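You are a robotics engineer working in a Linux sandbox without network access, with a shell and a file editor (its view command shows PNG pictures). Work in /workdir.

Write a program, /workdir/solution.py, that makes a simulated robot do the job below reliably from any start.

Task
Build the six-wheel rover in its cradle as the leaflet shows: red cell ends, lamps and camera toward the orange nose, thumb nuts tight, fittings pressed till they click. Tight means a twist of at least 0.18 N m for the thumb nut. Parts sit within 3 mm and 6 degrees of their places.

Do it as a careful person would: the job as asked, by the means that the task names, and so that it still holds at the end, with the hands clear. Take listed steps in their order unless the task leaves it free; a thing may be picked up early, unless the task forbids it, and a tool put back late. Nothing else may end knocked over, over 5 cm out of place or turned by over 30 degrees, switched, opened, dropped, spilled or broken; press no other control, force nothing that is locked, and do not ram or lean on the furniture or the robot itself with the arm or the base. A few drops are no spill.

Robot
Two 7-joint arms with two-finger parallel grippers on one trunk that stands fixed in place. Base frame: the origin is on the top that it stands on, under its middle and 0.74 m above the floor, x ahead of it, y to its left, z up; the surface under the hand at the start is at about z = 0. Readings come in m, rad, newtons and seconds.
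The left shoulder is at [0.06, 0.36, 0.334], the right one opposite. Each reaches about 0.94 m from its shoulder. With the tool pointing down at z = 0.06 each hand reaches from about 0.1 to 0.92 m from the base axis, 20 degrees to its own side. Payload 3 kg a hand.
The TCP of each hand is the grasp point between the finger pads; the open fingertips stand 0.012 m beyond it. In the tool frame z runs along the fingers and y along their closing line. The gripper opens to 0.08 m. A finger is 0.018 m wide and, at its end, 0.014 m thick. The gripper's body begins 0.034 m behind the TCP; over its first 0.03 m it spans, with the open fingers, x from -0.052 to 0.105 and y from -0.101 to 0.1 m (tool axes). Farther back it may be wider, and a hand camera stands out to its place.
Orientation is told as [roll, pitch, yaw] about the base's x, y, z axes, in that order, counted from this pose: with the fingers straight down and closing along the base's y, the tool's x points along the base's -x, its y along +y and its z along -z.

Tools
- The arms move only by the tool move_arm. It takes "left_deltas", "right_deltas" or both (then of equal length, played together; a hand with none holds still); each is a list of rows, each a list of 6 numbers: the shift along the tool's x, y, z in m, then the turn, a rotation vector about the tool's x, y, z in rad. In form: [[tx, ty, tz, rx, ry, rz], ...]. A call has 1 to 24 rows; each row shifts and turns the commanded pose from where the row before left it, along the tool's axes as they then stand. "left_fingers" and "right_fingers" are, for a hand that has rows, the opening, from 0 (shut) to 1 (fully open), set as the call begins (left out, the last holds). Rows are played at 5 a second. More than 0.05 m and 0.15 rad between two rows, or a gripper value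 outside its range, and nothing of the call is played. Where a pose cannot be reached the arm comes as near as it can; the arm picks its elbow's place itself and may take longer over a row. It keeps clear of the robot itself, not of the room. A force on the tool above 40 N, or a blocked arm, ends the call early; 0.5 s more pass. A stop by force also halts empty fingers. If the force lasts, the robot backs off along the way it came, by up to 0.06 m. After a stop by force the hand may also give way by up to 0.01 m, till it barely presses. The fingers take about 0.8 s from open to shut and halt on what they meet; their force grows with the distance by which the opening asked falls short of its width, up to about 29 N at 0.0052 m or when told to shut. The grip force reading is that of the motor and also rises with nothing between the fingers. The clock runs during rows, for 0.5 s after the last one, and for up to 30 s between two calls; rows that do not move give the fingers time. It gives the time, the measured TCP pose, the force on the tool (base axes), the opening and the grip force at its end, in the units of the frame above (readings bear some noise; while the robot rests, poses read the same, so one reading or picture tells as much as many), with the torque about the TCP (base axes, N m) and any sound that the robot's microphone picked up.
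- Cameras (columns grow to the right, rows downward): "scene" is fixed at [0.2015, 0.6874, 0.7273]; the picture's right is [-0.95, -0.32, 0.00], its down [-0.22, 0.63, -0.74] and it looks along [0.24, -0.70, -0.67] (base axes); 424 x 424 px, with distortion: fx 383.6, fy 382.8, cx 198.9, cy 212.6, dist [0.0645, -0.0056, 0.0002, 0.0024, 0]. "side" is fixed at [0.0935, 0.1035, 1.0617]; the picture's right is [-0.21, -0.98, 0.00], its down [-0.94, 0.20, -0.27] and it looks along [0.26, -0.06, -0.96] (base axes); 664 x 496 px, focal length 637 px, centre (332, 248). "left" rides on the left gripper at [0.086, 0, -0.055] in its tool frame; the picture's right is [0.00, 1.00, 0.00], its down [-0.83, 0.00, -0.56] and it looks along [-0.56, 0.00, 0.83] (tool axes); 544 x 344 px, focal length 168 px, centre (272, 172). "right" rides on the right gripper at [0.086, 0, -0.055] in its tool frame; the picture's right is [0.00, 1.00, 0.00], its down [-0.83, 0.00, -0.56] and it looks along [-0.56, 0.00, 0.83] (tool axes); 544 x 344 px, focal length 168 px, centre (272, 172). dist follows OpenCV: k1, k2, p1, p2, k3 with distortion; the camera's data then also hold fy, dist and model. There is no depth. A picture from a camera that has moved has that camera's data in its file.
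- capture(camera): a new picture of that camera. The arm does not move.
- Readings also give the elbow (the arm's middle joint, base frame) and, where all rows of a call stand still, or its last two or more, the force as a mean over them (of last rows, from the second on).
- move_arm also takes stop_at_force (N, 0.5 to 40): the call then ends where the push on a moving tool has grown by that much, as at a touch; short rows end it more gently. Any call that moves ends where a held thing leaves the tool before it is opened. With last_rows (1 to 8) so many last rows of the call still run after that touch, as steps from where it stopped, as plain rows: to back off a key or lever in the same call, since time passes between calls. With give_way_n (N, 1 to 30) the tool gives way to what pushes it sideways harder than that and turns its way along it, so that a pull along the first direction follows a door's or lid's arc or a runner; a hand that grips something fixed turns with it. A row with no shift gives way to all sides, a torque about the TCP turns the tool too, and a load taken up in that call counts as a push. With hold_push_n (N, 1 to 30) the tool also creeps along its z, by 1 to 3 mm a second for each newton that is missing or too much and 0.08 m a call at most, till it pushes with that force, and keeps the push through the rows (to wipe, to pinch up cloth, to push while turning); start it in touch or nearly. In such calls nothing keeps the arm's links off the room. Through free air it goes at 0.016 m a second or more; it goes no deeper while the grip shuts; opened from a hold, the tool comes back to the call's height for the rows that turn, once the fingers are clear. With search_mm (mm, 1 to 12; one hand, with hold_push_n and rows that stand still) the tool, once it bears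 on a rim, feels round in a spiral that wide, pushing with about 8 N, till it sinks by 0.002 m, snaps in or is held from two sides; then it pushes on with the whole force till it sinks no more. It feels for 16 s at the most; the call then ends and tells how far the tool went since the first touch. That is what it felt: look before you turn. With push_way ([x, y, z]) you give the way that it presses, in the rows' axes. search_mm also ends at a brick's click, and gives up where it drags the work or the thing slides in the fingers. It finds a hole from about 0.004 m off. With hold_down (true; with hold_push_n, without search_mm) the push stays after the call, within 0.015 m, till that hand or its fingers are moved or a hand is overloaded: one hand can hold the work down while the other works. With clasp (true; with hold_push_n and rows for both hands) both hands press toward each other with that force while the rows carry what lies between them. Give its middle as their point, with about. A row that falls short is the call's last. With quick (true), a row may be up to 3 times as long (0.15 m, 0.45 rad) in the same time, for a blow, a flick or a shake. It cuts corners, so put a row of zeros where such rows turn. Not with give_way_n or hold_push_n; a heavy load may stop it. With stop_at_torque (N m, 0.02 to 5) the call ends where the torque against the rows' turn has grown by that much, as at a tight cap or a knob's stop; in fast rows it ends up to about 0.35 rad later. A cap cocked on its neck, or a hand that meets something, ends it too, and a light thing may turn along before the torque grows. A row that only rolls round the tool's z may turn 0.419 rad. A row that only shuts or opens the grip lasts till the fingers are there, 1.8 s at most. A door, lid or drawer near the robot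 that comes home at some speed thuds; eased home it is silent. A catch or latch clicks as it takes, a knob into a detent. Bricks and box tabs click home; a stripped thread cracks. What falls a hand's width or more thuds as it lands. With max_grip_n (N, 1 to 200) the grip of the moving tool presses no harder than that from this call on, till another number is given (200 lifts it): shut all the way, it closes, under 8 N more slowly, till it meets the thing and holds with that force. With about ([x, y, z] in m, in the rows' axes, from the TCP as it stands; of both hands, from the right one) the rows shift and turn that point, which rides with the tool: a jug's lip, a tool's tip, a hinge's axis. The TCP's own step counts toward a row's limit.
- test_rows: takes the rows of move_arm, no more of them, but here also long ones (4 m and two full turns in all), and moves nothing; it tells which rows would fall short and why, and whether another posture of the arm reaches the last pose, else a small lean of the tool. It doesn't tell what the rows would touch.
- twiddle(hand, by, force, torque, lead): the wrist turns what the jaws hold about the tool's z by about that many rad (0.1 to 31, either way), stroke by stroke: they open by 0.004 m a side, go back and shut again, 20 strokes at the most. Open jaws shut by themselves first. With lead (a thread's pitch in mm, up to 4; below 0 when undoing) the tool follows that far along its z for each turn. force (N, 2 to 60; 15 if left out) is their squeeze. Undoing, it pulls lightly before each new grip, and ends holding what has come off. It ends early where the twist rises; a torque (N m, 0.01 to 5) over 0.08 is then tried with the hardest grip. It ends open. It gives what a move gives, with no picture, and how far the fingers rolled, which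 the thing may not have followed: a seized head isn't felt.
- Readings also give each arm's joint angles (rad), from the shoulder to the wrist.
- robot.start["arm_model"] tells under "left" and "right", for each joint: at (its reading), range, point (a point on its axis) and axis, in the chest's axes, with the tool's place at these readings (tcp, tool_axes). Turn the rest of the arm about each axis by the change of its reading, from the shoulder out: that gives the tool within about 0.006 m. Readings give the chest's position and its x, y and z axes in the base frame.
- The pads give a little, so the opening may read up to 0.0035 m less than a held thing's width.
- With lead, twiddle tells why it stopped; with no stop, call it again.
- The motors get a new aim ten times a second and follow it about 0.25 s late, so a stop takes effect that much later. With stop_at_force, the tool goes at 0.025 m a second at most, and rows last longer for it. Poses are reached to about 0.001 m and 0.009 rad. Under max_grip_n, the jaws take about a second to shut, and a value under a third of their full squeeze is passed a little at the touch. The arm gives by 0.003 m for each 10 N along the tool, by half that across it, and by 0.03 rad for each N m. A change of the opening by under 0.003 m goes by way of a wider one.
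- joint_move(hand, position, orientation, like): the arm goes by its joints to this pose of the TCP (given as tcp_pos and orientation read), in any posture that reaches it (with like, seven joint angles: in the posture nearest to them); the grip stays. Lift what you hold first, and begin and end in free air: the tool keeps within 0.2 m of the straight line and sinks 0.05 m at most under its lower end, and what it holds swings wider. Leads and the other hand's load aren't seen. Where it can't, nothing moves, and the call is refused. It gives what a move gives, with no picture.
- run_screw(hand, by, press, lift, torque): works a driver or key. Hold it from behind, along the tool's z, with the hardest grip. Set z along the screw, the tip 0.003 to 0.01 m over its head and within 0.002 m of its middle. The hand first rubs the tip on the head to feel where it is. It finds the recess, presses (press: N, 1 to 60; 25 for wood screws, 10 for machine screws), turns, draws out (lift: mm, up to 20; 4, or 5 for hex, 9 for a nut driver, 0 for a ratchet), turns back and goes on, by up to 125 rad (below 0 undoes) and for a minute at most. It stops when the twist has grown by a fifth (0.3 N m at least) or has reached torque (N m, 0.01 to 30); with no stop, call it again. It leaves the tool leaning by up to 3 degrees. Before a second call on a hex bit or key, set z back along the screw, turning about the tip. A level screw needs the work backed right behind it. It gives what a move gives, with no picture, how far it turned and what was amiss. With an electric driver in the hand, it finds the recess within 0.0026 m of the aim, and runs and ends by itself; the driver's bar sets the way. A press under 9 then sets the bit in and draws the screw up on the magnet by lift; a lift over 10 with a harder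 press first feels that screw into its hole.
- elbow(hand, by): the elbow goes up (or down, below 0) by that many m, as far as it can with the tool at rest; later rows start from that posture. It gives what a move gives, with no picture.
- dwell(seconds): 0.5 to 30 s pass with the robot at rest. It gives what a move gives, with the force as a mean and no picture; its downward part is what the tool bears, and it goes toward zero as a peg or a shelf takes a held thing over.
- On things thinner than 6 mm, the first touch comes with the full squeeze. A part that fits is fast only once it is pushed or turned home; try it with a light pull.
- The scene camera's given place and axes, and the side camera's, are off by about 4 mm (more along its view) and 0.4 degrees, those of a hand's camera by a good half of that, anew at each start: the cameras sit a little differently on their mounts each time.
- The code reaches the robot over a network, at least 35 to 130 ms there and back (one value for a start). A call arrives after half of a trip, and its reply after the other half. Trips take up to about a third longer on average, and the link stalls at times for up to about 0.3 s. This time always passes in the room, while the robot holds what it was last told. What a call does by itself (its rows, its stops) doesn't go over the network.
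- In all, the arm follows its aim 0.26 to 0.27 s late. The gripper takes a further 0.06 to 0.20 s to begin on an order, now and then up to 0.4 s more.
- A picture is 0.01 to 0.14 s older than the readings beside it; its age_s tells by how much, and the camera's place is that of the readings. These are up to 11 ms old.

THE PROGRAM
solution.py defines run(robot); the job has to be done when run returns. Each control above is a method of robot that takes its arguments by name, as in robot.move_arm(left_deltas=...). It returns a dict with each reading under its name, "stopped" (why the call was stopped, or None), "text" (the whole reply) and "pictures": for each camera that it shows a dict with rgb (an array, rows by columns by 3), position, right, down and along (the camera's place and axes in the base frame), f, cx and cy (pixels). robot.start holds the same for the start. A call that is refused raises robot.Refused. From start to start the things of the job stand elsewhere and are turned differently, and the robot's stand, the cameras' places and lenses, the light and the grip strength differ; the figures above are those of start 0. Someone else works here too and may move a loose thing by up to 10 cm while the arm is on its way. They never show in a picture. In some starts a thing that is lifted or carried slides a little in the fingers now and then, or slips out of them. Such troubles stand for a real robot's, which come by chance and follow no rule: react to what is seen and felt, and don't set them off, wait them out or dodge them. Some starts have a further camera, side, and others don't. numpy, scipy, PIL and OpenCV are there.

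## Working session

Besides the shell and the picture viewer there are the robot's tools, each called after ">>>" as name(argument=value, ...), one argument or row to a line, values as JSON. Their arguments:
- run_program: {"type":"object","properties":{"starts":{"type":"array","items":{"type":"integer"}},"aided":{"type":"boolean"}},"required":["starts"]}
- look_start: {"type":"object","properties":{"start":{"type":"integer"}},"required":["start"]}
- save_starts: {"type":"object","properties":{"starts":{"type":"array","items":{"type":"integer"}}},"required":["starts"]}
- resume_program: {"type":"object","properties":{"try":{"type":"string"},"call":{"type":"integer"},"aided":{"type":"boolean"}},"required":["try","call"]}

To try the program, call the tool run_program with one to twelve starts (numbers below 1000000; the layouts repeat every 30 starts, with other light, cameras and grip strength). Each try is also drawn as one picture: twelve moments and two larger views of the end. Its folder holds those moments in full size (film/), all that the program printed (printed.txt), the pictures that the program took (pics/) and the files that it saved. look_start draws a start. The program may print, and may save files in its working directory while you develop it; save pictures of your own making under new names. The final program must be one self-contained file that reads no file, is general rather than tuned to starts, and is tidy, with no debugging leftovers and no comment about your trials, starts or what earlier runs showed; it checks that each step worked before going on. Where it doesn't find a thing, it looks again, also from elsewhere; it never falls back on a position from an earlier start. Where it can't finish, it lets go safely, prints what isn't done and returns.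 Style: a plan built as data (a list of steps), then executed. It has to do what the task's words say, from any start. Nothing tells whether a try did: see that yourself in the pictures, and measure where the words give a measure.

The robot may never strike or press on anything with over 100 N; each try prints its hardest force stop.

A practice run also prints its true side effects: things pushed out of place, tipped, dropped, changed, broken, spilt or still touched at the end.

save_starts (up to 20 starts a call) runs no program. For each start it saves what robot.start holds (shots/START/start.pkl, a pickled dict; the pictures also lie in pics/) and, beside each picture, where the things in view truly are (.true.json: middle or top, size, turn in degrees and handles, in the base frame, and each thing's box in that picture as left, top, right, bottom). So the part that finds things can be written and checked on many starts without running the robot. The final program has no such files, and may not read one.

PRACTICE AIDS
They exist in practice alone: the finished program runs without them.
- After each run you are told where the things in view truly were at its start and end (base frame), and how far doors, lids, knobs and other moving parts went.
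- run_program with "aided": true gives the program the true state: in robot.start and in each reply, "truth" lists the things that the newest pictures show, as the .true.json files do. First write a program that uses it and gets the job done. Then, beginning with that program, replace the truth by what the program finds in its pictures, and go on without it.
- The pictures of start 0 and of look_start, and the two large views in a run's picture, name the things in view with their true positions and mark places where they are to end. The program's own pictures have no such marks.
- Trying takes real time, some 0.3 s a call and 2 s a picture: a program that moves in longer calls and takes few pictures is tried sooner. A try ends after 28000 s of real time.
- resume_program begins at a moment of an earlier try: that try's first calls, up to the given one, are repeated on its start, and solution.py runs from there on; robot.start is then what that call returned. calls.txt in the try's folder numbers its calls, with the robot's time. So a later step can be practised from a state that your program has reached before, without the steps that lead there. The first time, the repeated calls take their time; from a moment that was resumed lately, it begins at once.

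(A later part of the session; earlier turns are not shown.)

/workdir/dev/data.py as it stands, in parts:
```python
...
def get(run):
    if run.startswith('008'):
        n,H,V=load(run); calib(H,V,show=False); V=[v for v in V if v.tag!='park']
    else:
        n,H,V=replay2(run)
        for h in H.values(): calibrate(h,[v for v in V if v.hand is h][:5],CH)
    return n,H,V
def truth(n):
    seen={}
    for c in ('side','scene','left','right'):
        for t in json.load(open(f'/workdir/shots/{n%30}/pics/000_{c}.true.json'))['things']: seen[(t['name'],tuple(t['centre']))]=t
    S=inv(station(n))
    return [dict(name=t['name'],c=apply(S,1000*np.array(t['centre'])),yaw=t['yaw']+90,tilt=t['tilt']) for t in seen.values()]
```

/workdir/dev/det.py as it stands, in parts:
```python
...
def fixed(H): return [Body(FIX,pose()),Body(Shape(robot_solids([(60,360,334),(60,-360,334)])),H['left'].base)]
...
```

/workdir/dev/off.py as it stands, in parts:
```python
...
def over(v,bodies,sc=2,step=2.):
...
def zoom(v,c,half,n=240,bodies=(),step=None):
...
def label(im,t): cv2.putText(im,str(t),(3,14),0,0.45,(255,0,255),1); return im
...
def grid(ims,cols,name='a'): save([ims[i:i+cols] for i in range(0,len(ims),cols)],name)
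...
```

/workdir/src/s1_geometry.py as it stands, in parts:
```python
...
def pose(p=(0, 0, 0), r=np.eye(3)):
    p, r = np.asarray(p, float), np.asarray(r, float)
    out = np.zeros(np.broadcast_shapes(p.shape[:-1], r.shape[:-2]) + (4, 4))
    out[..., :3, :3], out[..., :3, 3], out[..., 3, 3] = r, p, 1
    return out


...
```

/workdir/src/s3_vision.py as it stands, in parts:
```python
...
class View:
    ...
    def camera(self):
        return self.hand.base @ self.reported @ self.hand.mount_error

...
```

```bash
cd /workdir; cat src/s5_room.py src/s6_motion.py src/s7_kinds.py
```

```text
from s4_arm import *  # SECTION

# ======================================================================================
# Keeping clear of things.
# ======================================================================================

LIMB_RADIUS, PALM_RADIUS = 75.0, 118.0


class Relief:
    """The height of the highest thing over each cell of the table."""
    CORNER, SIZE = np.array([-750, -480]), np.array([1500, 980])

    def __init__(self, heights=None, cell=1):
        self.heights, self.cell = np.zeros(self.SIZE, np.float32) if heights is None else heights, cell

    def with_bodies(self, bodies):
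        heights = self.heights.copy()
        for body in bodies:
            normals = body.shape.normals @ body.place[:3, :3].T
            offsets = body.shape.offsets + normals @ (body.place[:3, 3] - np.r_[self.CORNER, 0])
            corners = apply(body.place, body.shape.corners)[..., :2] - self.CORNER
            for solid, planes, corner in zip(body.shape.solids, np.dstack([normals, offsets]).astype(np.float32), corners):
                (i0, j0), (i1, j1) = np.array([corner.min(0), corner.max(0) + 1]).clip(0, self.SIZE).astype(int)
                xs, ys = np.arange(i0, i1, dtype=np.float32)[:, None] + 0.5, np.arange(j0, j1, dtype=np.float32) + 0.5
                top, bottom = np.inf, -np.inf
                for a, b, c, d in planes[:None if solid.is_round else 6]:
                    z = (d - a * xs - b * ys) / (c if abs(c) > 1e-4 else 1e-4)
                    top, bottom = (np.minimum(top, z), bottom) if c >= -1e-4 else (top, np.maximum(bottom, z))
                np.maximum(heights[i0:i1, j0:j1], np.where(top > bottom, top, 0), out=heights[i0:i1, j0:j1])
        return Relief(heights)

    def grown(self, aside, up):
        """With everything made wider and higher by so many mm; narrower if aside is below 0."""
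        change = cv2.dilate if aside > 0 else cv2.erode
        return Relief(change(self.heights, np.ones((2 * abs(aside) + 1,) * 2, np.uint8)) + np.float32(up))

    def for_balls(self, radius, cell=10):
        """How low the middle of a ball may come."""
        coarse = self.grown(cell // 2, 0).heights[cell // 2::cell, cell // 2::cell]
        reach = cell * np.arange(-int(radius // cell), int(radius // cell) + 1)
        cap = radius ** 2 - reach[:, None] ** 2 - reach ** 2
        return Relief(ndimage.grey_dilation(coarse, footprint=cap > 0, structure=np.sqrt(cap.clip(0)), mode='nearest'), cell)

    def at(self, points):
        i, j = (((points[..., k] - self.CORNER[k]) / self.cell).astype(np.intp) for k in range(2))
        return self.heights[i.clip(0, self.heights.shape[0] - 1), j.clip(0, self.heights.shape[1] - 1)]

    def clearance(self, poses, points):
        """For each pose, how far the lowest of the points that ride on it stays above the relief."""
        out = [np.zeros(0)]
        for k in range(0, len(poses), 200):
            placed = apply(poses[k:k + 200], points if points.ndim == 2 else points[k:k + 200])
            out.append((placed[..., 2] - self.at(placed)).min(-1))
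        return np.concatenate(out)

    def settled(self, poses, points):
        """The poses, raised or lowered till the points rest on the relief."""
        return pose(-self.clearance(poses, points)[:, None] * Z) @ poses


class Room:
    """The free space that a relief leaves to the robot."""

    def __init__(self, relief, robot_bodies):
        self.limbs = relief.for_balls(LIMB_RADIUS)
        self.wide = relief.grown(14, 14)
        relief = relief.with_bodies(robot_bodies)
        self.tight, self.easy = relief.grown(1, 0.8), relief.grown(4, 2.5)

    def limb_clearance(self, hand, joints):
        """How far the arm stays from the things on the table, the wall and the shelf on it."""
        points, _, tools = hand.arm.forward(joints)
        forearm = [points[:, 3] + f * (points[:, 4] - points[:, 3]) for f in (0, 0.3, 0.55, 0.8, 1)]
        wrist = [tools[:, :3, 3] - back * tools[:, :3, 2] for back in (WRIST_BEHIND, WRIST_BEHIND + 40, 70)]
        balls = apply(hand.base, np.stack(forearm + wrist, 1))
        _, y, z = np.moveaxis(balls, -1, 0)
        to_shelf = np.hypot((SHELF_FRONT - y).clip(0), np.maximum(SHELF_FOOT - z, z - SHELF_TOP).clip(0))
        behind = np.minimum(to_shelf, WALL - y) - np.r_[[LIMB_RADIUS] * 7, PALM_RADIUS]
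        return np.minimum((z - self.limbs.at(balls))[:, :-1].min(1), behind.min(1))

    def hand_cost(self, tools, widths, play=2.5):
        """How cramped the hand is at these poses and on its way there, with the fingers about things of these
        widths; infinite where it would touch something."""
        left = np.arange(len(tools))
        for back in (0, 22, 45):
            for relief, of_fingers in ((self.tight, True), (self.easy, False)):
                points = finger_points(widths[left], widths[left] + 2 * play) if of_fingers else PALM_POINTS
                left = left[relief.clearance(tools[left] @ pose(-back * Z), points) > 0]
        cost = np.full(len(tools), np.inf)
        fingers = self.easy.clearance(tools[left], finger_points(widths[left], widths[left] + 2 * play))
        cost[left] = 0.3 * (-fingers / 6).clip(0, 1) + 0.3 * (-self.wide.clearance(tools[left], PALM_POINTS) / 20).clip(0, 1)
        return cost
from s5_room import *  # SECTION

# ======================================================================================
# Getting about.
# ======================================================================================

SIGHT_LINE = unit([0, -0.2, 1])     # in the camera's frame: well clear of the fingers
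DETOURS = sorted(((0, -back, up) for back in (0, 70, 150) for up in (15, 40, 80, 130, 200)), key=np.linalg.norm)


def tool_pose(p, yaw=0.0, pitch=0.0):
    """A tool that points down with its camera toward the robot, then pitched and turned by so many degrees."""
    return pose(p, rot(Z * (90 + yaw) * DEG) @ rot(Y * pitch * DEG) @ TOOL_DOWN)


class Mover:
    """Takes the hands through the free air, one at a time while the other waits aside."""

    def __init__(self, robot, hands, scene):
        self.robot, self.hands, self.scene = robot, hands, scene
        self.parked, self.barred = set(), []

    def park(self, hand):
        if hand not in self.parked:
            side = np.sign(hand.arm.points[0, 1])
            self.travel(hand, hand.base @ pose((200, 660 * side, 380), rot(side * Z) @ TOOL_DOWN), alone=False)
            self.parked.add(hand)

    def travel(self, hand, goal, joints=None, alone=True):
        """Takes the hand to the goal, over all that stands between."""
        if alone:
            for other in self.hands:
                if other is not hand:
                    self.park(other)
        room, points = self.scene.room(hand.load), hand.points()
        if joints is None:
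            joints = hand.reach(goal[None])[0][0]
        direct = (gap(hand.pose, goal)[0] < 130 and np.abs(joints - hand.joints).max() < 0.5
                  and room.easy.clearance(between(hand.pose, goal, np.linspace(0, 1, 14)), points).min() > 0)
        if not direct:
            start, end = (shifted(t, Z * max(0, 3 - room.wide.clearance(t[None], points)[0])) for t in (hand.pose, goal))
            if gap(start, hand.pose)[0] > 2:
                self.glide(hand, start)
            for via in self.route(hand, room, points, hand.joints, hand.reach(end[None], joints)[0][0]):
                self.swing(hand, via, goal)
        self.parked.discard(hand)
        if gap(hand.pose, goal)[0] > 4:
            self.glide(hand, goal)

    def glide(self, hand, goal, **options):
        """A short straight move that has to arrive."""
        if not hand.move([goal], **options):
            raise Trouble(f'the {hand.name} hand was stopped: {hand.stopped}')
        if np.any(np.array(gap(hand.pose, goal)) > (4, 0.04)):
            self.barred.append((hand, goal))
            raise Trouble(f'the {hand.name} hand fell short of its goal')

    def swing(self, hand, joints, goal, halvings=2):
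        try:
            hand.swing(joints)
        except self.robot.Refused as refusal:
            if not halvings:
                self.barred.append((hand, goal))
                raise Trouble(f'the {hand.name} arm cannot get there: {refusal}') from None
            self.swing(hand, (hand.joints + joints) / 2, goal, halvings - 1)
            self.swing(hand, joints, goal, halvings - 1)
        self.parked.discard(hand)
        if hand.stopped:
            raise Trouble(f'the {hand.name} hand was stopped: {hand.stopped}')

    def route(self, hand, room, points, first, last, depth=3):
        """Postures to pass through so that neither the hand, its load nor the arm comes near anything."""
        def lack(a, b):
            path = np.linspace(a, b, 25)
            over_things = room.wide.clearance(hand.base @ hand.arm.forward(path)[2], points)
            spare = np.array([over_things, room.limb_clearance(hand, path)])
            allowed = np.linspace(spare[:, 0].clip(-12, 0) * (a is first), spare[:, -1].clip(-12, 0) * (b is last), 25).T
            return (allowed - 6 - spare).max(0)[1:-1]

        lacks = lack(first, last)
        if lacks.max() <= 0:
            return [last]
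        worst = first + np.clip((lacks.argmax() + 1) / 24, 0.25, 0.75) * (last - first)
        vias, reached = hand.reach(pose(DETOURS) @ hand.base @ hand.arm.forward(worst[None])[2], worst)
        if not depth or not reached.any():
            raise Trouble(f'there is no free way for the {hand.name} hand')
        tried = []
        for via in vias[reached]:
            tried.append(max(lack(first, via).max(), lack(via, last).max()))
            if tried[-1] <= 0:
                return [via, last]
        via = vias[reached][np.argmin(tried)]
        return self.route(hand, room, points, first, via, depth - 1) + self.route(hand, room, points, via, last, depth - 1)

    def posture_cost(self, hand, room, tools):
        """How awkward each pose is for the arm (infinite if it cannot take it), and the joint angles for it."""
        cost, joints = np.full(len(tools), np.inf), np.zeros((len(tools), 7))
        local = inv(hand.base) @ tools
        stretch = np.linalg.norm(local[:, :3, 3] - WRIST_BEHIND * local[:, :3, 2] - hand.arm.points[0], axis=1)
        near = np.nonzero((stretch > 240) & (stretch < 810))[0]
        if len(near):
            joints[near], reached = hand.reach(tools[near])
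            near = near[reached & (room.limb_clearance(hand, joints[near]) > 0)]
            cost[near] = 0.8 * (1 - hand.arm.room(joints[near]) / 0.35).clip(0) ** 2 + self.crowding(local[near])
        for barred_hand, barred in self.barred:
            if barred_hand is hand:
                shift, turn = gap(barred, tools)
                cost += 3 * np.exp(-(shift / 90) ** 2 - (turn / 0.4) ** 2)
        return cost, joints

    def crowding(self, tools):
        """A cost for hand poses (base frame) that come close to the arms' feet or the pole between them."""
        balls = apply(tools, np.array([[0, 0, 0], [0, 0, -70], [0, 70, -70], [0, -70, -70], [86, 0, -55], [0, 0, -200.0]]))
        radii = np.array([20, 62, 45, 45, 30, 62])
        columns = [(hand.arm.points[0, :2], 100) for hand in self.hands] + [(np.zeros(2), 65)]
        spare = np.min([(np.linalg.norm(balls[..., :2] - at, axis=2) - radii - r).min(1) for at, r in columns], 0)
        return 0.5 * (1 - spare / 20).clip(0) ** 2

    def look_at(self, point, distance, hands, subject=None, seen_from=(), slant=0.0):
        """A picture of the point from about that distance and slant, from another side than those given."""
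        ways = np.array([tool_pose((0, 0, 0), yaw, pitch) for yaw in range(0, 360, 30) for pitch in (-40, -20, 0, 23, 45)])
        options = []
        for hand in hands:
            room, cameras = self.scene.room(hand.load), ways @ hand.mount
            sights = np.tile(cameras[:, :3, :3] @ SIGHT_LINE, (2, 1))
            lengths = np.repeat([distance, 1.35 * distance], len(ways))
            tools = pose(point - lengths[:, None] * sights - np.tile(cameras[:, :3, 3], (2, 1))) @ np.tile(ways, (2, 1, 1))
            cost, joints = self.posture_cost(hand, room, tools)
            cost[room.wide.clearance(tools, hand.points()) < 0] = np.inf
            on_the_way = point - np.linspace(12, distance, 40)[:, None, None] * sights
            cost += 1.5 * (on_the_way[..., 2] < self.scene.room(subject).tight.at(on_the_way)).any(0)
            cost += 0.4 * (lengths > distance) + 1.5 * (np.arccos(-sights[:, 2].clip(-1, 1)) - slant * DEG) ** 2
            cost += 0.12 * np.abs(joints - hand.joints).max(1) + 0.3 * (hand in self.parked)
            for eye in seen_from:
                cost += 1.5 * np.exp(-(np.linalg.norm(sights - unit(point - eye), axis=1) / 0.5) ** 2)
            options += [(c, hand, t, q) for c, t, q in zip(cost, tools, joints) if np.isfinite(c)]
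        if not options:
            raise Trouble('no camera can be brought to look there')
        _, hand, tool, joints = min(options, key=lambda option: option[0])
        self.travel(hand, tool, joints)
        return hand.look()
from s6_motion import *  # SECTION

# ======================================================================================
# The parts, and the leaflet's steps.
# ======================================================================================

# How each colour shows beside a mat of (120, 120, 120), and how much its brightness, strength and hue vary.
PALETTE = {
    'mat': ((120, 120, 120), 0.17, 0.03, 0.015),
    'table': ((200, 166, 122), 0.17, 0.04, 0.02),
    'wood': ((200, 161, 109), 0.25, 0.05, 0.02),
    'teal': ((66, 99, 101), 0.25, 0.08, 0.04),
    'orange': ((198, 100, 59), 0.25, 0.14, 0.04),
    'cream': ((225, 205, 173), 0.25, 0.04, 0.02),
    'white': ((202, 193, 183), 0.25, 0.04, 0.02),
    'steel': ((135, 128, 122), 0.35, 0.06, 0.03),
    'black': ((45, 44, 43), 0.33, 0.06, 0.03),
    'blue': ((59, 95, 148), 0.3, 0.14, 0.04),
    'navy': ((65, 72, 110), 0.3, 0.14, 0.04),
    'yellow': ((190, 140, 49), 0.33, 0.2, 0.05),
    'red': ((195, 60, 52), 0.3, 0.2, 0.06),
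    'green': ((95, 149, 72), 0.28, 0.12, 0.05),
    'mint': ((99, 112, 102), 0.3, 0.05, 0.03),
}
COLOURS = list(PALETTE)
DIRECTIONS = sphere_points(200)


def colour_numbers(solids):
    """Each solid's place in the palette; the one after the last stands for any colour."""
    return np.array([COLOURS.index(s.colour) if s.colour in PALETTE else len(COLOURS) for s in solids], np.uint8)


def up_to_z(up):
    """A rotation that turns this direction of a thing straight up."""
    return frame(up, Y if abs(unit(up)[1]) < 0.9 else X).T


@dataclass
class Pinch:
    """A way to hold a part: the line along which the fingers close, through each of some points."""
    axis: np.ndarray
    points: list
    cost: float = 0.0
    fitting_cost: float = 0.0   # what comes on top if the part is to be pushed home in this hold


@dataclass(eq=False)
class Kind:
    name: str
    solids: list
    rests: list                 # what may point up when it lies on a table; the usual way first
    pinches: list
    symmetry: tuple = (Z, 1)    # it is the same after any of so many turns about this axis
    fastening: str = 'click'
    top: float = None           # the height at which a fingertip can press it home
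    rarity: float = 0.05        # how much better the pictures have to match before it is taken to have tumbled

    def __post_init__(self):
        self.shape, self.rests = Shape(self.solids), unit(self.rests)
        self.cloud = self.shape.cloud(4)
        self.middle = (self.cloud.min(0) + self.cloud.max(0)).round(1) / 2
        self.radius = np.linalg.norm(self.cloud - self.middle, axis=1).max()
        axis, count = self.symmetry
        self.turns = self.turned(rot(np.arange(count)[:, None] * axis * 2 * np.pi / count))

    def turned(self, rotations):
        """Motions that turn it about its middle."""
        return pose(self.middle - rotations @ self.middle, rotations)

    def samples(self):
        """Points on its surface, their colours, and the area that each shows in each of DIRECTIONS."""
        points, normals, areas, owners = self.shape.surface(1.5 + self.radius / 50)
        pick = np.searchsorted(np.cumsum(areas), (np.arange(260) + 0.5) / 260 * areas.sum())
        points, normals = points[pick], normals[pick]
        shown = (DIRECTIONS @ normals.T).clip(0) * areas.sum() / 260
        for row, direction in zip(shown, DIRECTIONS):
            row *= self.shape.cast(points + 0.3 * normals, np.tile(direction, (260, 1)))[1] < 0
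        return points.astype(np.float32), colour_numbers(self.solids)[owners[pick]], shown.astype(np.float32)

    def apart(self, a, b):
        """Distance of the middles, and the least angle, between two poses of it."""
        axis, count = self.symmetry
        shift = np.linalg.norm(a[:3, :3] @ self.middle + a[:3, 3] - b[:3, :3] @ self.middle - b[:3, 3])
        if count > 2:
            return shift, np.arccos(np.clip((a[:3, :3] @ axis) @ (b[:3, :3] @ axis), -1, 1))
        return shift, gap(a @ self.turns, b)[1].min()


@dataclass(eq=False)
class Part(Body):
    kind: Kind = None
    built: bool = False

    @property
    def middle(self):
        return apply(self.place, self.kind.middle)


def wheel_kind(colour):
    rolls = np.arange(8) * np.pi / 4
    upright = np.c_[np.sin(rolls), np.zeros(8), np.cos(rolls)]
    leaning = [(0, 0.497, 0.868), (0, 0.47, -0.883), (0.932, 0.363, 0), (-0.932, 0.363, 0)]
    tread = [(28 * x, 26, 11.3 + 28 * z) for x, _, z in upright]
    pinches = [Pinch(X, [(0, 0, 14), (0, -6, 14), (0, -11, 14), (0, 4, 14)]), Pinch(Y, tread, 0.1, 0.3), Pinch(Z, [(0, -2, 12), (10, -2, 12), (-10, -2, 12)], 0.1, np.inf)]
    pinches += [Pinch(axis, [(0, 26, 11.3)], 0.25, 0.4) for axis in upright[:4]]
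    return Kind(f'{colour} wheel', wheel_solids(colour), [*upright, *leaning, -Y, Y], pinches, top=23.8, rarity=0)


SIDES = [Z, X, -X, -Z, Y, -Y]
CELL = Kind('cell', cell_solids(), [Z], [Pinch(Y, [(0, 0, 9), (6, 0, 9), (-6, 0, 9)]), Pinch(Y, [(20, 0, 9), (-20, 0, 9)], 0.3, np.inf),
                                         Pinch(X, [(0, 0, 9)], 0.4, np.inf)], (X, 36), top=18, rarity=0)
BLUE_WHEEL, YELLOW_WHEEL = wheel_kind('blue'), wheel_kind('yellow')
BUMPER = Kind('bumper', bumper_solids(), SIDES[:4], [Pinch(X, [(0, 0, 9)]), Pinch(Y, [(0, 0, 9)], 0.05),
                                                     Pinch(X, [(0, 17, 9), (0, -17, 9)], 0.2, np.inf)], (Z, 2), top=16)
LAMP_BAR = Kind('lamp bar', lamp_solids(), SIDES[:4], [Pinch(Y, [(0, 0, 10)]), Pinch(X, [(0, 0, 10), (0, 8.5, 10), (0, -8.5, 10)], 0.3),
                                                       Pinch(Z, [(0, 0, 9)], 0.2, np.inf)], top=17.7)
DECK = Kind('deck', deck_solids(), [Z], [Pinch(Y, [(0, 0, 18)]), Pinch(X, [(0, 0, 18)], 0.1)], fastening='set')
NUT = Kind('thumb nut', nut_solids(), [Z, X], [Pinch(Y, [(0, 0, 10)])], (Z, 24), fastening='screw')
CANISTER = Kind('canister', canister_solids(), [Z, X, -Z], [Pinch(Y, [(0, 0, 25), (0, 0, 17)])], (Z, 24), fastening='set')
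PANEL = Kind('solar panel', panel_solids(), [Z, -Z], [Pinch(Y, [(0, 0, 14)]), Pinch(Y, [(22, 0, 14), (-22, 0, 14)], 0.3, np.inf),
                                                      Pinch(X, [(0, 0, 14)], 0.6)], (Z, 2), top=17.6)
MAST = Kind('mast', mast_solids(), [Z, X, -X, Y, -Y], [Pinch(axis, [(0, 0, 70), (0, 0, 55), (0, 0, 35)]) for axis in (X, Y)])
WHIP = Kind('whip', whip_solids(), [Z, X], [Pinch(Y, [(0, 0, 11)]), Pinch(Y, [(0, 0, 60)], 0.3, 0.3)], (Z, 24))
DISH = Kind('dish', dish_solids(), [Z, (0.946, 0, 0.326), (0.42, 0, -0.91)], [Pinch(Y, [(0, 0, 33)]), Pinch(Y, [(0, 0, 11)], 0.1)], (Z, 24))
CAMERA = Kind('camera', camera_solids(), SIDES, [Pinch(Y, [(0, 0, 12)]), Pinch(X, [(0, 0, 12)], 0.3),
                                                 Pinch(Z, [(0, 0, 11)], 0.2, np.inf)], top=21.6)

# The box's contents, in the order in which they are looked for: large and plain things first.
CONTENTS = ([DECK] + [BLUE_WHEEL] * 3 + [YELLOW_WHEEL] * 3 + [CELL] * 2
            + [PANEL, CAMERA, NUT, NUT, BUMPER, CANISTER, DISH, MAST, LAMP_BAR, WHIP])
```

```bash
cd /workdir; cat src/s8_finding.py dev/det.py dev/data.py dev/off.py dev/survey.py dev/rec.py
```

```text
from s7_kinds import *  # SECTION

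# ======================================================================================
# Finding the parts.  A pose is judged by how much better its colours explain the
# pictures than what is known to be there already.
# ======================================================================================

FULL_MARK = 100     # of a pixel that has the part's colour and not the background's
CUBE_TURNS = Rotation.create_group('O').as_matrix()


def colour_misfits(logs):
    """For each colour and pixel, by how much that colour fits worse than the best one."""
    costs = np.empty((len(PALETTE) + 1,) + logs.shape[:2], np.float32)
    for cost, (rgb, *spreads) in zip(costs, PALETTE.values()):
        mean = np.log(rgb)
        strength = unit(mean - mean.mean() + [0.01, 0, -0.01])
        axes = np.array([np.full(3, 1 / 3), strength, np.cross(unit([1, 1, 1]), strength)]) / np.array(spreads)[:, None]
        off = cv2.transform(logs, np.c_[axes, -axes @ mean])
        cost[:] = 4.5 * cv2.log(1 + cv2.transform(off * off, np.full((1, 3), 1 / 6))) + np.log(spreads).sum()
    costs[-1] = costs[:-1].min(0)
    return ((costs - costs[-1]) * (FULL_MARK / 2.5)).clip(0, 2 * FULL_MARK).astype(np.uint8)


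class Sight:
    """A picture beside what is known to be in it."""

    def __init__(self, view, bodies):
        self.view, self.to_camera = view, inv(view.camera)
        self.cover = np.zeros(view.free.shape, np.float32)
        self.expected = np.full(view.free.shape, len(COLOURS), np.uint8)
        self.add(bodies)

    def add(self, bodies):
        view = self.view
        nearness, index = view.draw(bodies)
        nearer = nearness > self.cover
        self.cover[nearer] = nearness[nearer]
        self.expected[nearer] = colour_numbers([s for body in bodies for s in body.shape.solids])[index[nearer]]
        if view.misfits is None:
            logs = np.log(view.rgb + np.float32(4))
            plain = view.free & np.isin(self.expected, [COLOURS.index(c) for c in ('mat', 'table', 'wood', 'teal', 'cream')])
            nominal = np.log([rgb for rgb, *_ in PALETTE.values()])
            light = np.median(logs[plain][::5] - nominal[self.expected[plain][::5]], 0) if plain.any() else np.zeros(3)
            view.misfits = colour_misfits(logs - light.astype(np.float32))
        self.unexplained = np.full(view.free.shape, FULL_MARK, np.uint8)
        for colour in np.nonzero(np.bincount(self.expected.ravel()))[0]:
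            here = cv2.dilate((self.expected == colour).view(np.uint8), np.ones((3, 3), np.uint8))
            self.unexplained = np.minimum(self.unexplained, view.misfits[colour] | (here - np.uint8(1)))

    def marks(self, colours, v, u):
        return (self.unexplained[v, u].astype(np.int16) - self.view.misfits[colours, v, u]).clip(-FULL_MARK) / np.float32(FULL_MARK)

    def spot(self, points):
        """For points in the camera's frame: row, column, depth, and whether nothing hides them."""
        pixels, depth = self.view.pixels(points)
        u = (pixels[..., 0] + 0.5).clip(0, self.view.width - 1).astype(np.intp)
        v = (pixels[..., 1] + 0.5).clip(0, self.view.height - 1).astype(np.intp)
        return v, u, depth, self.view.free[v, u] & (self.cover[v, u] * (depth - 3) < 1) & (depth > 20)

    def shows(self, point, radius):
        """How well the picture shows a ball at the point: the share that is in sight over the distance."""
        around = point + radius * 0.7 * DIRECTIONS[:100:3]
        return self.spot(apply(self.to_camera, around))[3].mean() / np.linalg.norm(self.view.camera[:3, 3] - point)

    def score(self, kind, poses):
        """For each pose, the sum of the marks over the pixels that the part would show in, and their number."""
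        points, colours, shown = kind.samples
        seen_from = (self.to_camera @ poses).astype(np.float32)
        eyes = inv(seen_from)[:, :3, 3] - kind.middle
        v, u, depth, visible = self.spot(apply(seen_from, points))
        areas = shown[(eyes @ DIRECTIONS.T).argmax(1)] * visible * (self.view.focal / depth.clip(20)) ** 2
        return np.array([(areas * self.marks(colours, v, u)).sum(1), areas.sum(1)])

    def exact_score(self, kind, place):
        nearness, index = self.view.draw([Body(kind.shape, place)])
        v, u = np.nonzero((index >= 0) & self.view.free & (self.cover * (1 - 3 * nearness) < nearness))
        return np.array([self.marks(colour_numbers(kind.solids)[index[v, u]], v, u).sum(), len(v)])


@dataclass
class Guess:
    """A pose that a part may have."""
    place: np.ndarray
    score: float        # by which guesses from the same pictures are ranked
    match: float        # the mean mark of its pixels
    support: float      # the share of its edges that were found
    lead: float = 1.0   # how far the next best way round falls behind


class Finder:
    """Finds parts of one kind in some pictures, lying on the given ground."""

    def __init__(self, kind, sights, ground):
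        self.kind, self.sights, self.ground = kind, sights, ground
        self.random = np.random.default_rng(0)
        self.feet = kind.cloud[np.unique((kind.cloud @ DIRECTIONS.T).argmax(0))]
        self.feet = np.r_[self.feet, kind.cloud[::max(1, len(kind.cloud) // 120)]]

    def likely_spots(self, centre, reach, count):
        """Places at which the pictures show the kind's colours."""
        kind = self.kind
        xs, ys = (np.arange(max(c - reach, low), min(c + reach, high), 4.0) for c, low, high in zip(centre, (-600, -400), (600, 420)))
        grid = np.stack(np.meshgrid(xs, ys, [0], indexing='ij'), -1)[:, :, 0]
        grid[..., 2] = self.ground.at(grid) + min(0.55 * kind.radius, 22)
        _, colours, shown = kind.samples
        shares = np.bincount(colours, shown[DIRECTIONS @ kind.rests[0] > -0.2].sum(0))
        present = np.nonzero(shares)[0]
        marks, weights = 0, 1e-6
        for sight in self.sights:
            v, u, depth, visible = sight.spot(apply(sight.to_camera, grid))
            marks = marks + sight.marks(present[:, None, None], v, u) * visible / depth
            weights = weights + visible / depth
        size = int(np.clip(kind.radius / 3, 4, 24))
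        seen = ndimage.uniform_filter((marks / (weights + 1e-3)).clip(0), (1, size, size))
        merit = np.sqrt(seen.clip(0) * shares[present, None, None]).sum(0)
        peaks = np.argwhere((merit == ndimage.maximum_filter(merit, size + 2)) & (merit > 0))
        return [grid[i, j] for i, j in sorted(peaks, key=lambda peak: -merit[tuple(peak)])[:count]]

    def sights_of(self, point, count=5):
        ranked = sorted(((sight.shows(point, self.kind.radius), k) for k, sight in enumerate(self.sights)), reverse=True)
        return [self.sights[k] for quality, k in ranked[:count] if quality > 0]

    def rarity(self, poses):
        return self.kind.rarity * (poses[..., 2, :3] @ self.kind.rests[0] < 0.75)

    def climb(self, poses, sights, shift, turn, rounds, keep):
        """The best of the poses, each bettered by random steps that grow smaller."""
        def judge(candidates):
            candidates = self.ground.settled(candidates, self.feet)
            marks, area = sum(sight.score(self.kind, candidates) for sight in sights)
            return candidates, marks - self.rarity(candidates) * area

        poses, scores = judge(poses)
        for k in range(rounds):
            best = np.argsort(-scores)[:max(3, round(keep * 0.8 ** k))]
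            poses, scores, n = poses[best], scores[best], len(best) * 14
            steps = self.random.normal(size=(n, 6)) * (self.random.random((n, 6)) < 0.6) * 0.78 ** k
            parents = np.repeat(poses, 14, 0)
            middles = parents[:, :3, :3] @ self.kind.middle + parents[:, :3, 3]
            children, marks = judge(pose(middles + steps[:, :3] * shift, rot(steps[:, 3:] * turn)) @ pose(-middles) @ parents)
            fittest = marks.reshape(-1, 14).argmax(1) + 14 * np.arange(len(best))
            better = marks[fittest] > scores
            poses[better], scores[better] = children[fittest[better]], marks[fittest[better]]
        return poses[np.argsort(-scores)], np.sort(scores)[::-1]

    def rough(self, spot, sights):
        """Good poses near the spot, of all ways to lie."""
        kind = self.kind
        ways = [rot(Z * yaw) @ up_to_z(up) for up in kind.rests for yaw in np.arange(24) * np.pi / 12]
        ways = np.array(ways + list(Rotation.random(60, self.random).as_matrix()))
        ways = np.resize(ways, (max(2 * len(ways), 500), 3, 3))
        middles = spot + self.random.normal(size=(len(ways), 3)) * min(0.25 * kind.radius, 10)
        return self.climb(pose(middles - ways @ kind.middle, ways), sights, min(0.15 * kind.radius, 6), 0.2, 8, 24)

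    def polish(self, place, sights):
        """The guess that the edges in the pictures make of a pose that is nearly right."""
        kind, views, covers = self.kind, [s.view for s in sights], [s.cover for s in sights]
        for reaches, looseness in (((4, 3, 2), 1.0), ((2, 1.5, 1.5), 0.15)):
            place = self.ground.settled(place[None], self.feet)[0]
            lowest = self.feet[np.argsort(self.feet @ place[2, :3])[:4]].mean(0)
            belief = stiffness_at(inv(place) @ pose(apply(place, lowest)), (6, 6, 2 * looseness), 8)
            place, support = fit_edges(Body(kind.shape, place), views, covers, belief, reaches)
        marks, area = sum(sight.exact_score(kind, place) for sight in sights)
        return Guess(place, marks + (0.3 * support - self.rarity(place)) * area, marks / max(area, 1), support)

    def settle_on(self, poses, sights):
        """The best guess among the poses and the other ways round of the first of them."""
        kind, guesses = self.kind, []
        turned = np.repeat(poses[0] @ kind.turned(CUBE_TURNS), 1, 0)
        if 'wheel' in kind.name:
            axle = np.array([0, 0, 11.3])
            rolls = rot(np.arange(1, 16)[:, None] * Y * np.pi / 8)
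            turned = np.r_[turned, poses[0] @ pose(axle - rolls @ axle, rolls)]
        finalists = []
        for place in self.climb_each(np.r_[poses, turned], sights):
            if len(finalists) < 4 and all(kind.apart(place, other)[1] > 0.5 for other in finalists):
                finalists.append(place)
        guesses = sorted((self.polish(place, sights) for place in finalists), key=lambda guess: -guess.score)
        best = guesses[0]
        rivals = [g.score for g in guesses if kind.apart(g.place, best.place)[1] > 0.5]
        best.lead = (best.score - max(rivals, default=0)) / max(abs(best.score), 1)
        return best

    def climb_each(self, poses, sights):
        return self.climb(poses, sights, 2.0, 0.1, 5, 28)[0]

    def search(self, centre=(0, 0), reach=1000, count=5):
        """The best guess within reach of the centre, or None."""
        tries = []
        for spot in self.likely_spots(centre, reach, count):
            sights = self.sights_of(spot)
            if sights:
                poses, scores = self.rough(spot, sights)
                area = sum(sight.view.focal ** 2 * sight.shows(spot, self.kind.radius) ** 2 for sight in sights)
                tries.append((scores[0] / area, poses, sights))
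        if not tries:
            return None
        _, poses, sights = max(tries, key=lambda t: t[0])
        return self.settle_on(poses, sights)
from data import *
from s8_finding import *
NAMES={'green cell':CELL,'blue wheel unit':BLUE_WHEEL,'yellow wheel unit':YELLOW_WHEEL,'headlamp bar':LAMP_BAR,'rear bumper':BUMPER,'thumb nut':NUT,'sample canister':CANISTER,'rover deck':DECK,'rover camera':CAMERA,'camera mast':MAST}
FIX=Shape(ground_solids()+furniture_solids()+chassis_solids()+cradle_solids())
def fixed(H): return [Body(FIX,pose()),Body(Shape(robot_solids([(60,360,334),(60,-360,334)])),H['left'].base)]
def ang(T,k):
    yaw=np.arctan2(T[1,0],T[0,0])/DEG+(180 if k is YELLOW_WHEEL else 0); return (yaw+180)%360-180,np.arccos(T[2,2])/DEG
def detect(run,verbose=True):
    n,H,V=get(run); B=fixed(H); t=time.time()
    S=[Sight(v,B) for v in V]; ground=Relief().with_bodies(B[:1]).grown(-1,0); out=[]; TR=truth(n); t0=time.time()-t
    for k in CONTENTS:
        t=time.time(); g=Finder(k,S,ground).search(); p=Part(k.shape,g.place,k); out.append((p,g))
        for s in S: s.add([p])
        c=[x for x in TR if NAMES.get(x['name']) is k]; y,tl=ang(g.place,k); e=''; bad=g.match<0.4 or g.lead<0.05
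        if c:
            x=min(c,key=lambda x:np.linalg.norm(x['c']-p.middle)); d=p.middle-x['c']; dy=(y-x['yaw']+180)%360-180
            if k.symmetry[1]==2: dy=(dy+90)%180-90
            if k.symmetry[1]>2 and k is not CELL: dy=0
            dt=0 if k is CELL else tl-x['tilt']
            e=f"d={d.round(1)} dyaw={dy:.0f} tilt={tl:.0f}/{x['tilt']}"; bad|=np.linalg.norm(d)>4 or abs(dy)>8 or abs(dt)>8
        else: e=f'tilt={tl:.0f}'
        if verbose or bad: print(f"{run[4:]} {k.name:12s} {p.middle.round()} m={g.match:.2f} s={g.support:.2f} lead={g.lead:.2f} {time.time()-t:.1f}s",e,'<<<' if bad else '')
    pickle.dump([(p.kind.name,p.place) for p,g in out],open(f'/workdir/v/det_{run}.pkl','wb'))
    return V,S,out
if __name__=='__main__':
    for r in sys.argv[2:] or RUNS: V,S,out=detect(r,sys.argv[1]=='v')
"""survey recordings with truth, for developing the finder"""
from off import *
RUNS=['020_start0']+[f'022_start{n}' for n in (2,4,7,8,17,24,25,28)]+[f'008_start{n}' for n in (11,20,9,22,27,14)]
CH=Shape(chassis_solids()+cradle_solids())
def get(run):
    if run.startswith('008'):
        n,H,V=load(run); calib(H,V,show=False); V=[v for v in V if v.tag!='park']
    else:
        n,H,V=replay2(run)
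        for h in H.values(): calibrate(h,[v for v in V if v.hand is h][:5],CH)
    return n,H,V
def truth(n):
    seen={}
    for c in ('side','scene','left','right'):
        for t in json.load(open(f'/workdir/shots/{n%30}/pics/000_{c}.true.json'))['things']: seen[(t['name'],tuple(t['centre']))]=t
    S=inv(station(n))
    return [dict(name=t['name'],c=apply(S,1000*np.array(t['centre'])),yaw=t['yaw']+90,tilt=t['tilt']) for t in seen.values()]
"""offline helpers: recorded pictures as Views"""
import sys,glob,pickle,time,json; sys.path[:0]=['/workdir/src','/workdir/tools','/workdir/dev']
from s3_vision import *
np.set_printoptions(suppress=True,precision=2,linewidth=160)
def rd_pose(r,h): return pose(1000*np.array(r[h+'_tcp_pos']),Rotation.from_euler('xyz',r[h+'_orientation']).as_matrix()@TOOL_DOWN)
def pic_pose(p): return pose(1000*np.array(p['position']),rot(rotvec(np.stack([p['right'],p['down'],p['along']],1))))
class H:
    def __init__(s,name,n):
        st=pickle.load(open(f'/workdir/shots/{n%30}/start.pkl','rb'))
        s.name=name; s.opening=80; s.mount_error=pose(); s.base=pose()
def station(n):
    T=[t for c in('side','scene','left','right') for t in json.load(open(f'/workdir/shots/{n%30}/pics/000_{c}.true.json'))['things'] if t['name']=='camera mast'][0]['centre']
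    return pose((T[0]*1000-150,T[1]*1000+180,0),rot(-90*DEG*Z))
def load(run):
    d=glob.glob(f'/workdir/runs/{run}')[0]; n=int(d.split('start')[-1])
    S=pickle.load(open(d+'/shots.pkl','rb')); hands={h:H(h,n) for h in('left','right')}
    for h in hands.values():
        h.base=inv(station(n))
        M=[untwist(inv(rd_pose(s['read'],h.name))@pic_pose(s['pic'])) for s in S if s['cam']==h.name]
        if M:
            h.mount=pose((85.65,0,-54.5),twist(np.median(M,0))[:3,:3])
            h.camera_bias=np.median([(pic_pose(s['pic'])-rd_pose(s['read'],h.name)@h.mount)[:3,3] for s in S if s['cam']==h.name],0)
    V=[]
    for s in S:
        h=hands[s['cam']]; h.opening=1000*s['read'][h.name+'_opening']; v=View(h,s['pic']); v.tag=s['tag']; v.joints=np.array(s['read'][h.name+'_joint angles']); v.truth=s.get('truth'); V.append(v)
    return n,hands,V
def u8(v): return (255*(v.rgb/255.)**0.8).astype(np.uint8)
def over(v,bodies,sc=2,step=2.):
    im=cv2.resize(u8(v),None,fx=sc,fy=sc,interpolation=cv2.INTER_CUBIC)
    near,_=v.draw(bodies); near=cv2.erode(near,np.ones((3,3)))
    for b in bodies:
        eye=apply(inv(b.place),v.camera[:3,3]); 
        if not any(s.sharp for s in b.shape.solids): continue
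        P=apply(b.place,b.shape.outline(eye,step)[0]); uv,z=v.project(P)
        k=(z>10)&(v.read(near,uv)*(z-1.5)<1); uv=np.rint((uv[k]+0.5)*sc-0.5).astype(int); uv=uv[(uv>=0).all(1)&(uv<im.shape[1::-1]).all(1)]
        im[uv[:,1],uv[:,0]]=(255,255,0)
    return im
def zoom(v,c,half,n=240,bodies=(),step=None):
    C=v.camera; d=unit(c-C[:3,3]); D=np.linalg.norm(c-C[:3,3]); up=Z if abs(d[2])<0.97 else Y
    r=unit(np.cross(d,up)); dn=np.cross(d,r); g=(np.arange(n)-(n-1)/2)/(n/2)*half
    uv=v.project(c+g[None,:,None]*r+g[:,None,None]*dn)[0].astype(np.float32)
    im=cv2.remap(u8(v),uv[...,0],uv[...,1],cv2.INTER_CUBIC)
    for b in bodies:
        eye=apply(inv(b.place),C[:3,3]); P=np.concatenate([s.outline(eye,step or half/20)[0] for s in b.shape.solids])
        P=P[b.shape.cast(eye,unit(P-eye))[0]>np.linalg.norm(P-eye,axis=1)-0.8]; q=apply(b.place,P)-C[:3,3]
        uv=np.rint(np.c_[q@r,q@dn]/(q@d)[:,None]*D/half*n/2+(n-1)/2).astype(int); uv=uv[(uv>=0).all(1)&(uv<n).all(1)]
        im[uv[:,1],uv[:,0]]=(255,255,0)
    return im
def label(im,t): cv2.putText(im,str(t),(3,14),0,0.45,(255,0,255),1); return im
def save(rows,name='a'):
    rows=[r for r in rows if len(r)]
    W=max(sum(i.shape[1] for i in r) for r in rows)
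    cv2.imwrite(f'/workdir/v/{name}.png',np.vstack([np.pad(np.hstack(r),((0,0),(0,W-sum(i.shape[1] for i in r)),(0,0))) for r in rows])[:,:,::-1])
def grid(ims,cols,name='a'): save([ims[i:i+cols] for i in range(0,len(ims),cols)],name)
def calib(hands,V,tags=('high','cal'),show=True):
    sh=Shape(chassis_solids()+cradle_solids())
    for h in hands.values():
        vs=[v for v in V if v.hand is h and v.tag in tags]; t=time.time(); b=h.base
        s=calibrate(h,vs,sh); x=untwist(h.mount_error); y=untwist(b@inv(h.base))
        if show: print(h.name,'sup %.2f'%s,'mount',x[:3],x[3:]/DEG,'station',y[:3],y[3:]/DEG,'%.1fs'%(time.time()-t))
def replay(run,cal=None):
    from rec import calls
    from s4_arm import Hand
    d=glob.glob(f'/workdir/runs/{run}*')[0]; n=int(d.split('start')[-1]); C=calls(d)
    class Rb: start=C[0][2]
    hands={h:Hand(Rb,h) for h in('left','right')}; V=[]
    for h in hands.values(): h.base,h.mount_error=pickle.load(open(cal or f'/workdir/dev/cal{n}.pkl','rb'))[h.name]
    for k,(name,kw,r) in enumerate(C[1:]):
        if isinstance(r,str) or name=='test_rows': continue
        if name=='capture': v=View(hands[kw['camera']],r['pictures'][kw['camera']]); v.call=k+1; v.truth=r.get('truth'); V.append(v)
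        else:
            for h in hands.values(): h.note(r)
    return hands,V
def replay2(d):
    from rec import calls
    from s4_arm import Hand
    d=glob.glob(f'/workdir/runs/{d}')[0]; n=int(d.split('start')[-1]); C=calls(d)
    class Rb: start=C[0][2]
    hands={h:Hand(Rb,h) for h in('left','right')}; V=[]
    for h in hands.values(): h.base=inv(station(n))
    for k,(name,kw,r) in enumerate(C[1:]):
        if isinstance(r,str) or name=='test_rows': continue
        if name=='capture': v=View(hands[kw['camera']],r['pictures'][kw['camera']]); v.call=k+1; v.truth=r.get('truth'); V.append(v)
        else:
            for h in hands.values(): h.note(r)
    return n,hands,V
import sys,re,os,json,pickle; sys.path[:0]=['/workdir/src','/workdir/dev']
from s6_motion import *
from rec import *
from exp import station
class Scene:
    def __init__(s,hands):
        s.fixed=Relief().with_bodies([Body(Shape(ground_solids()+furniture_solids()+[box('x',470,300,(0,100))]),pose())])
        s.r=Room(s.fixed,[Body(Shape(robot_solids([h.arm.points[0] for h in hands])),hands[0].base)])
    def room(s,w): return s.r
def run(robot):
    n=int(re.search(r'start(\d+)',os.getcwd()).group(1)); rb=Rec(robot)
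    hands=[Hand(rb,h) for h in('left','right')]
    for h in hands:
        if h.pose[2,3]<370: h.move([shifted(h.pose,Z*(380-h.pose[2,3]))])
    for h in hands: h.base=inv(station(n))
    mv=Mover(rb,hands,Scene(hands)); sh=Shape(chassis_solids()+cradle_solids())
    for h,e in zip(hands,(-1,1)):
        mv.travel(h,h.base@pose((400,-50*e,300),rot(Y*0.5)@TOOL_DOWN)); vs=[h.look()]
        for T in (tool_pose((30*e,30,140),0,43),tool_pose((20,0,135),-83,6),tool_pose((-40*e,20,135),0,-6),tool_pose((-20,0,135),83,6)):
            rb.say('reach',h.reach(T[None])[1]); mv.travel(h,T); vs.append(h.look())
        rb.say('cal',calibrate(h,vs,sh))
        for x,y in ((110,-170),(350,-130),(350,60),(320,225),(130,130)):
            v=mv.look_at(np.array([x*e,y,10.]),250,[h]); rb.say('view',v.camera[:3,3].round(0))
    mv.park(h)
"""development recorder: logs every call with its reply"""
import pickle,time,os,sys,numpy as np
STD=('left_','right_','chest','time_s','left joints','right joints')
def extra(r): return ' | '.join(l for l in r['text'].split('\n') if not l.startswith(STD+('stops so far',))).replace('the force on the tool changed by as much as was asked; the commanded pose now lies on the row\'s line, as far along as the tool got','force')
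class Rec:
    def __init__(s,robot,verbose=True):
        s.robot=robot; s.start=robot.start; s.Refused=robot.Refused; s.f=open('calls.pkl','wb'); s.n=0; s.npic=0; s.log=open('log.txt','w',buffering=1); s.t0=time.time(); s.t=0
        pickle.dump(('start',{},robot.start),s.f)
    def say(s,*a): print(*a,file=s.log)
    def __getattr__(s,name):
        fn=getattr(s.robot,name)
        def call(**kw):
            s.n+=1
            try: r=fn(**kw)
            except s.Refused as e:
                pickle.dump((name,kw,str(e)),s.f); s.say(f'#{s.n} {name} REFUSED',e); raise
            pickle.dump((name,kw,r),s.f); s.f.flush(); s.last=r
            if name=='capture': s.say(f'#{s.n} pic {s.npic}',kw['camera']); s.npic+=1; return r
            if name=='test_rows': s.say(f'#{s.n} test',r['text'][:200].replace('\n',' | ')); return r
            h=kw.get('hand') or ('left' if 'left_deltas' in kw else 'right' if 'right_deltas' in kw else getattr(s,'h','left')); s.h=h
            o=' '.join(f'{k}={len(v) if k.endswith("deltas") else np.round(v,3).tolist()}' for k,v in kw.items() if k not in('hand','like','position','orientation'))
            s.say(f'#{s.n} t={r["time_s"]} {name} {o.replace("_deltas","").replace(h+"_fingers","f")} ->',np.round(np.array(r[h+'_tcp_pos'])*1000,1).tolist(),'F',r[h+'_ft_force'],'op %.1f'%(1000*r[h+'_opening']),extra(r))
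            return r
        return call
def calls(d):
    f=open(d+'/calls.pkl','rb'); out=[]
    while True:
        try: out.append(pickle.load(f))
        except (EOFError,pickle.UnpicklingError): return out
```

```bash
cd /workdir/dev; export OMP_NUM_THREADS=1 OPENBLAS_NUM_THREADS=1; cat > t25.py <<'E'
from det import *
n,H,V=get('020_start0'); B=fixed(H)
print(len(V),[v.camera[:3,3].round() for v in V])
grid([label(over(V[i],B,sc=1),i) for i in (0,9,10,19)],2)
E
python3 t25.py
```

```text
20 [array([-51.,  -1., 390.]), array([-31.,   3., 239.]), array([-60.,  -9., 199.]), array([ 39., -71., 180.]), array([ 60., -11., 199.]), array([-112., -170.,  260.]), array([-270.,  -83.,  242.]), array([-351.,   61.,  261.]), array([-320.,  226.,  261.]), array([-129.,  131.,  261.]), array([ 47.,  -2., 391.]), array([ 27.,   2., 241.]), array([-62.,  -7., 199.]), array([-43., -74., 181.]), array([ 61., -13., 199.]), array([ 111., -174.,  262.]), array([269., -86., 244.]), array([351.,  56., 261.]), array([322., 223., 262.]), array([133., 129., 262.])]
```

View /workdir/v/a.png

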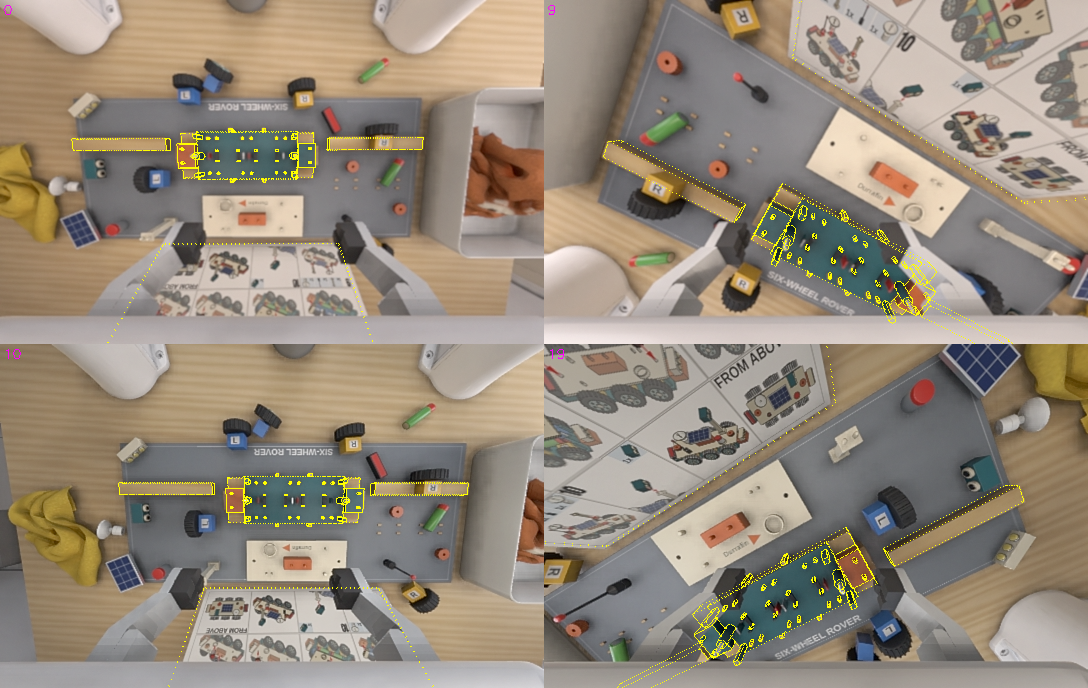

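```bash
cd /workdir/dev; export OMP_NUM_THREADS=1 OPENBLAS_NUM_THREADS=1; cat > t25.py <<'E'
from det import *
import data
for n in range(30):
    print(n,[(t['c'].round(0).tolist(),round(t['yaw']),t['tilt']) for t in truth(n) if t['name']=='rover deck'][:1],end='; ')
n,H,V=get('020_start0'); B=fixed(H)
t=[t for t in truth(0) if t['name']=='rover deck'][0]; P=pose(t['c']-[0,0,17.4])
ims=[label(zoom(V[i],t['c'],130,360),i) for i in (1,3,6,7,8,16)]
grid(ims,3)
E
python3 t25.py
```

```text
0 [([-9.0, 137.0, 36.0], 0, 0)]; 1 [([0.0, 145.0, 36.0], 0, 0)]; 2 [([0.0, 145.0, 36.0], 0, 0)]; 3 [([0.0, 145.0, 36.0], 0, 0)]; 4 [([0.0, 145.0, 36.0], 0, 0)]; 5 [([0.0, 145.0, 36.0], 0, 0)]; 6 [([0.0, 145.0, 36.0], 0, 0)]; 7 [([0.0, 145.0, 36.0], 0, 0)]; 8 [([0.0, 145.0, 36.0], 0, 0)]; 9 [([0.0, 145.0, 36.0], 0, 0)]; 10 [([0.0, 145.0, 36.0], 0, 0)]; 11 [([36.0, 132.0, 36.0], 5, 0)]; 12 [([0.0, 145.0, 36.0], 0, 0)]; 13 [([0.0, 145.0, 36.0], 0, 0)]; 14 [([0.0, 145.0, 36.0], 0, 0)]; 15 [([0.0, 145.0, 36.0], 0, 0)]; 16 [([0.0, 145.0, 36.0], 0, 0)]; 17 [([0.0, 145.0, 36.0], 0, 0)]; 18 [([0.0, 145.0, 36.0], 0, 0)]; 19 [([0.0, 145.0, 36.0], 0, 0)]; 20 [([0.0, 145.0, 36.0], 0, 0)]; 21 [([0.0, 145.0, 36.0], 0, 0)]; 22 [([0.0, 145.0, 36.0], 0, 0)]; 23 [([0.0, 145.0, 36.0], 0, 0)]; 24 [([0.0, 145.0, 36.0], 0, 0)]; 25 [([0.0, 145.0, 36.0], 0, 0)]; 26 [([0.0, 145.0, 36.0], 0, 0)]; 27 [([10.0, 132.0, 36.0], 172, 0)]; 28 [([22.0, 129.0, 36.0], 182, 0)]; 29 [([0.0, 145.0, 36.0], 0, 0)]; 
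```

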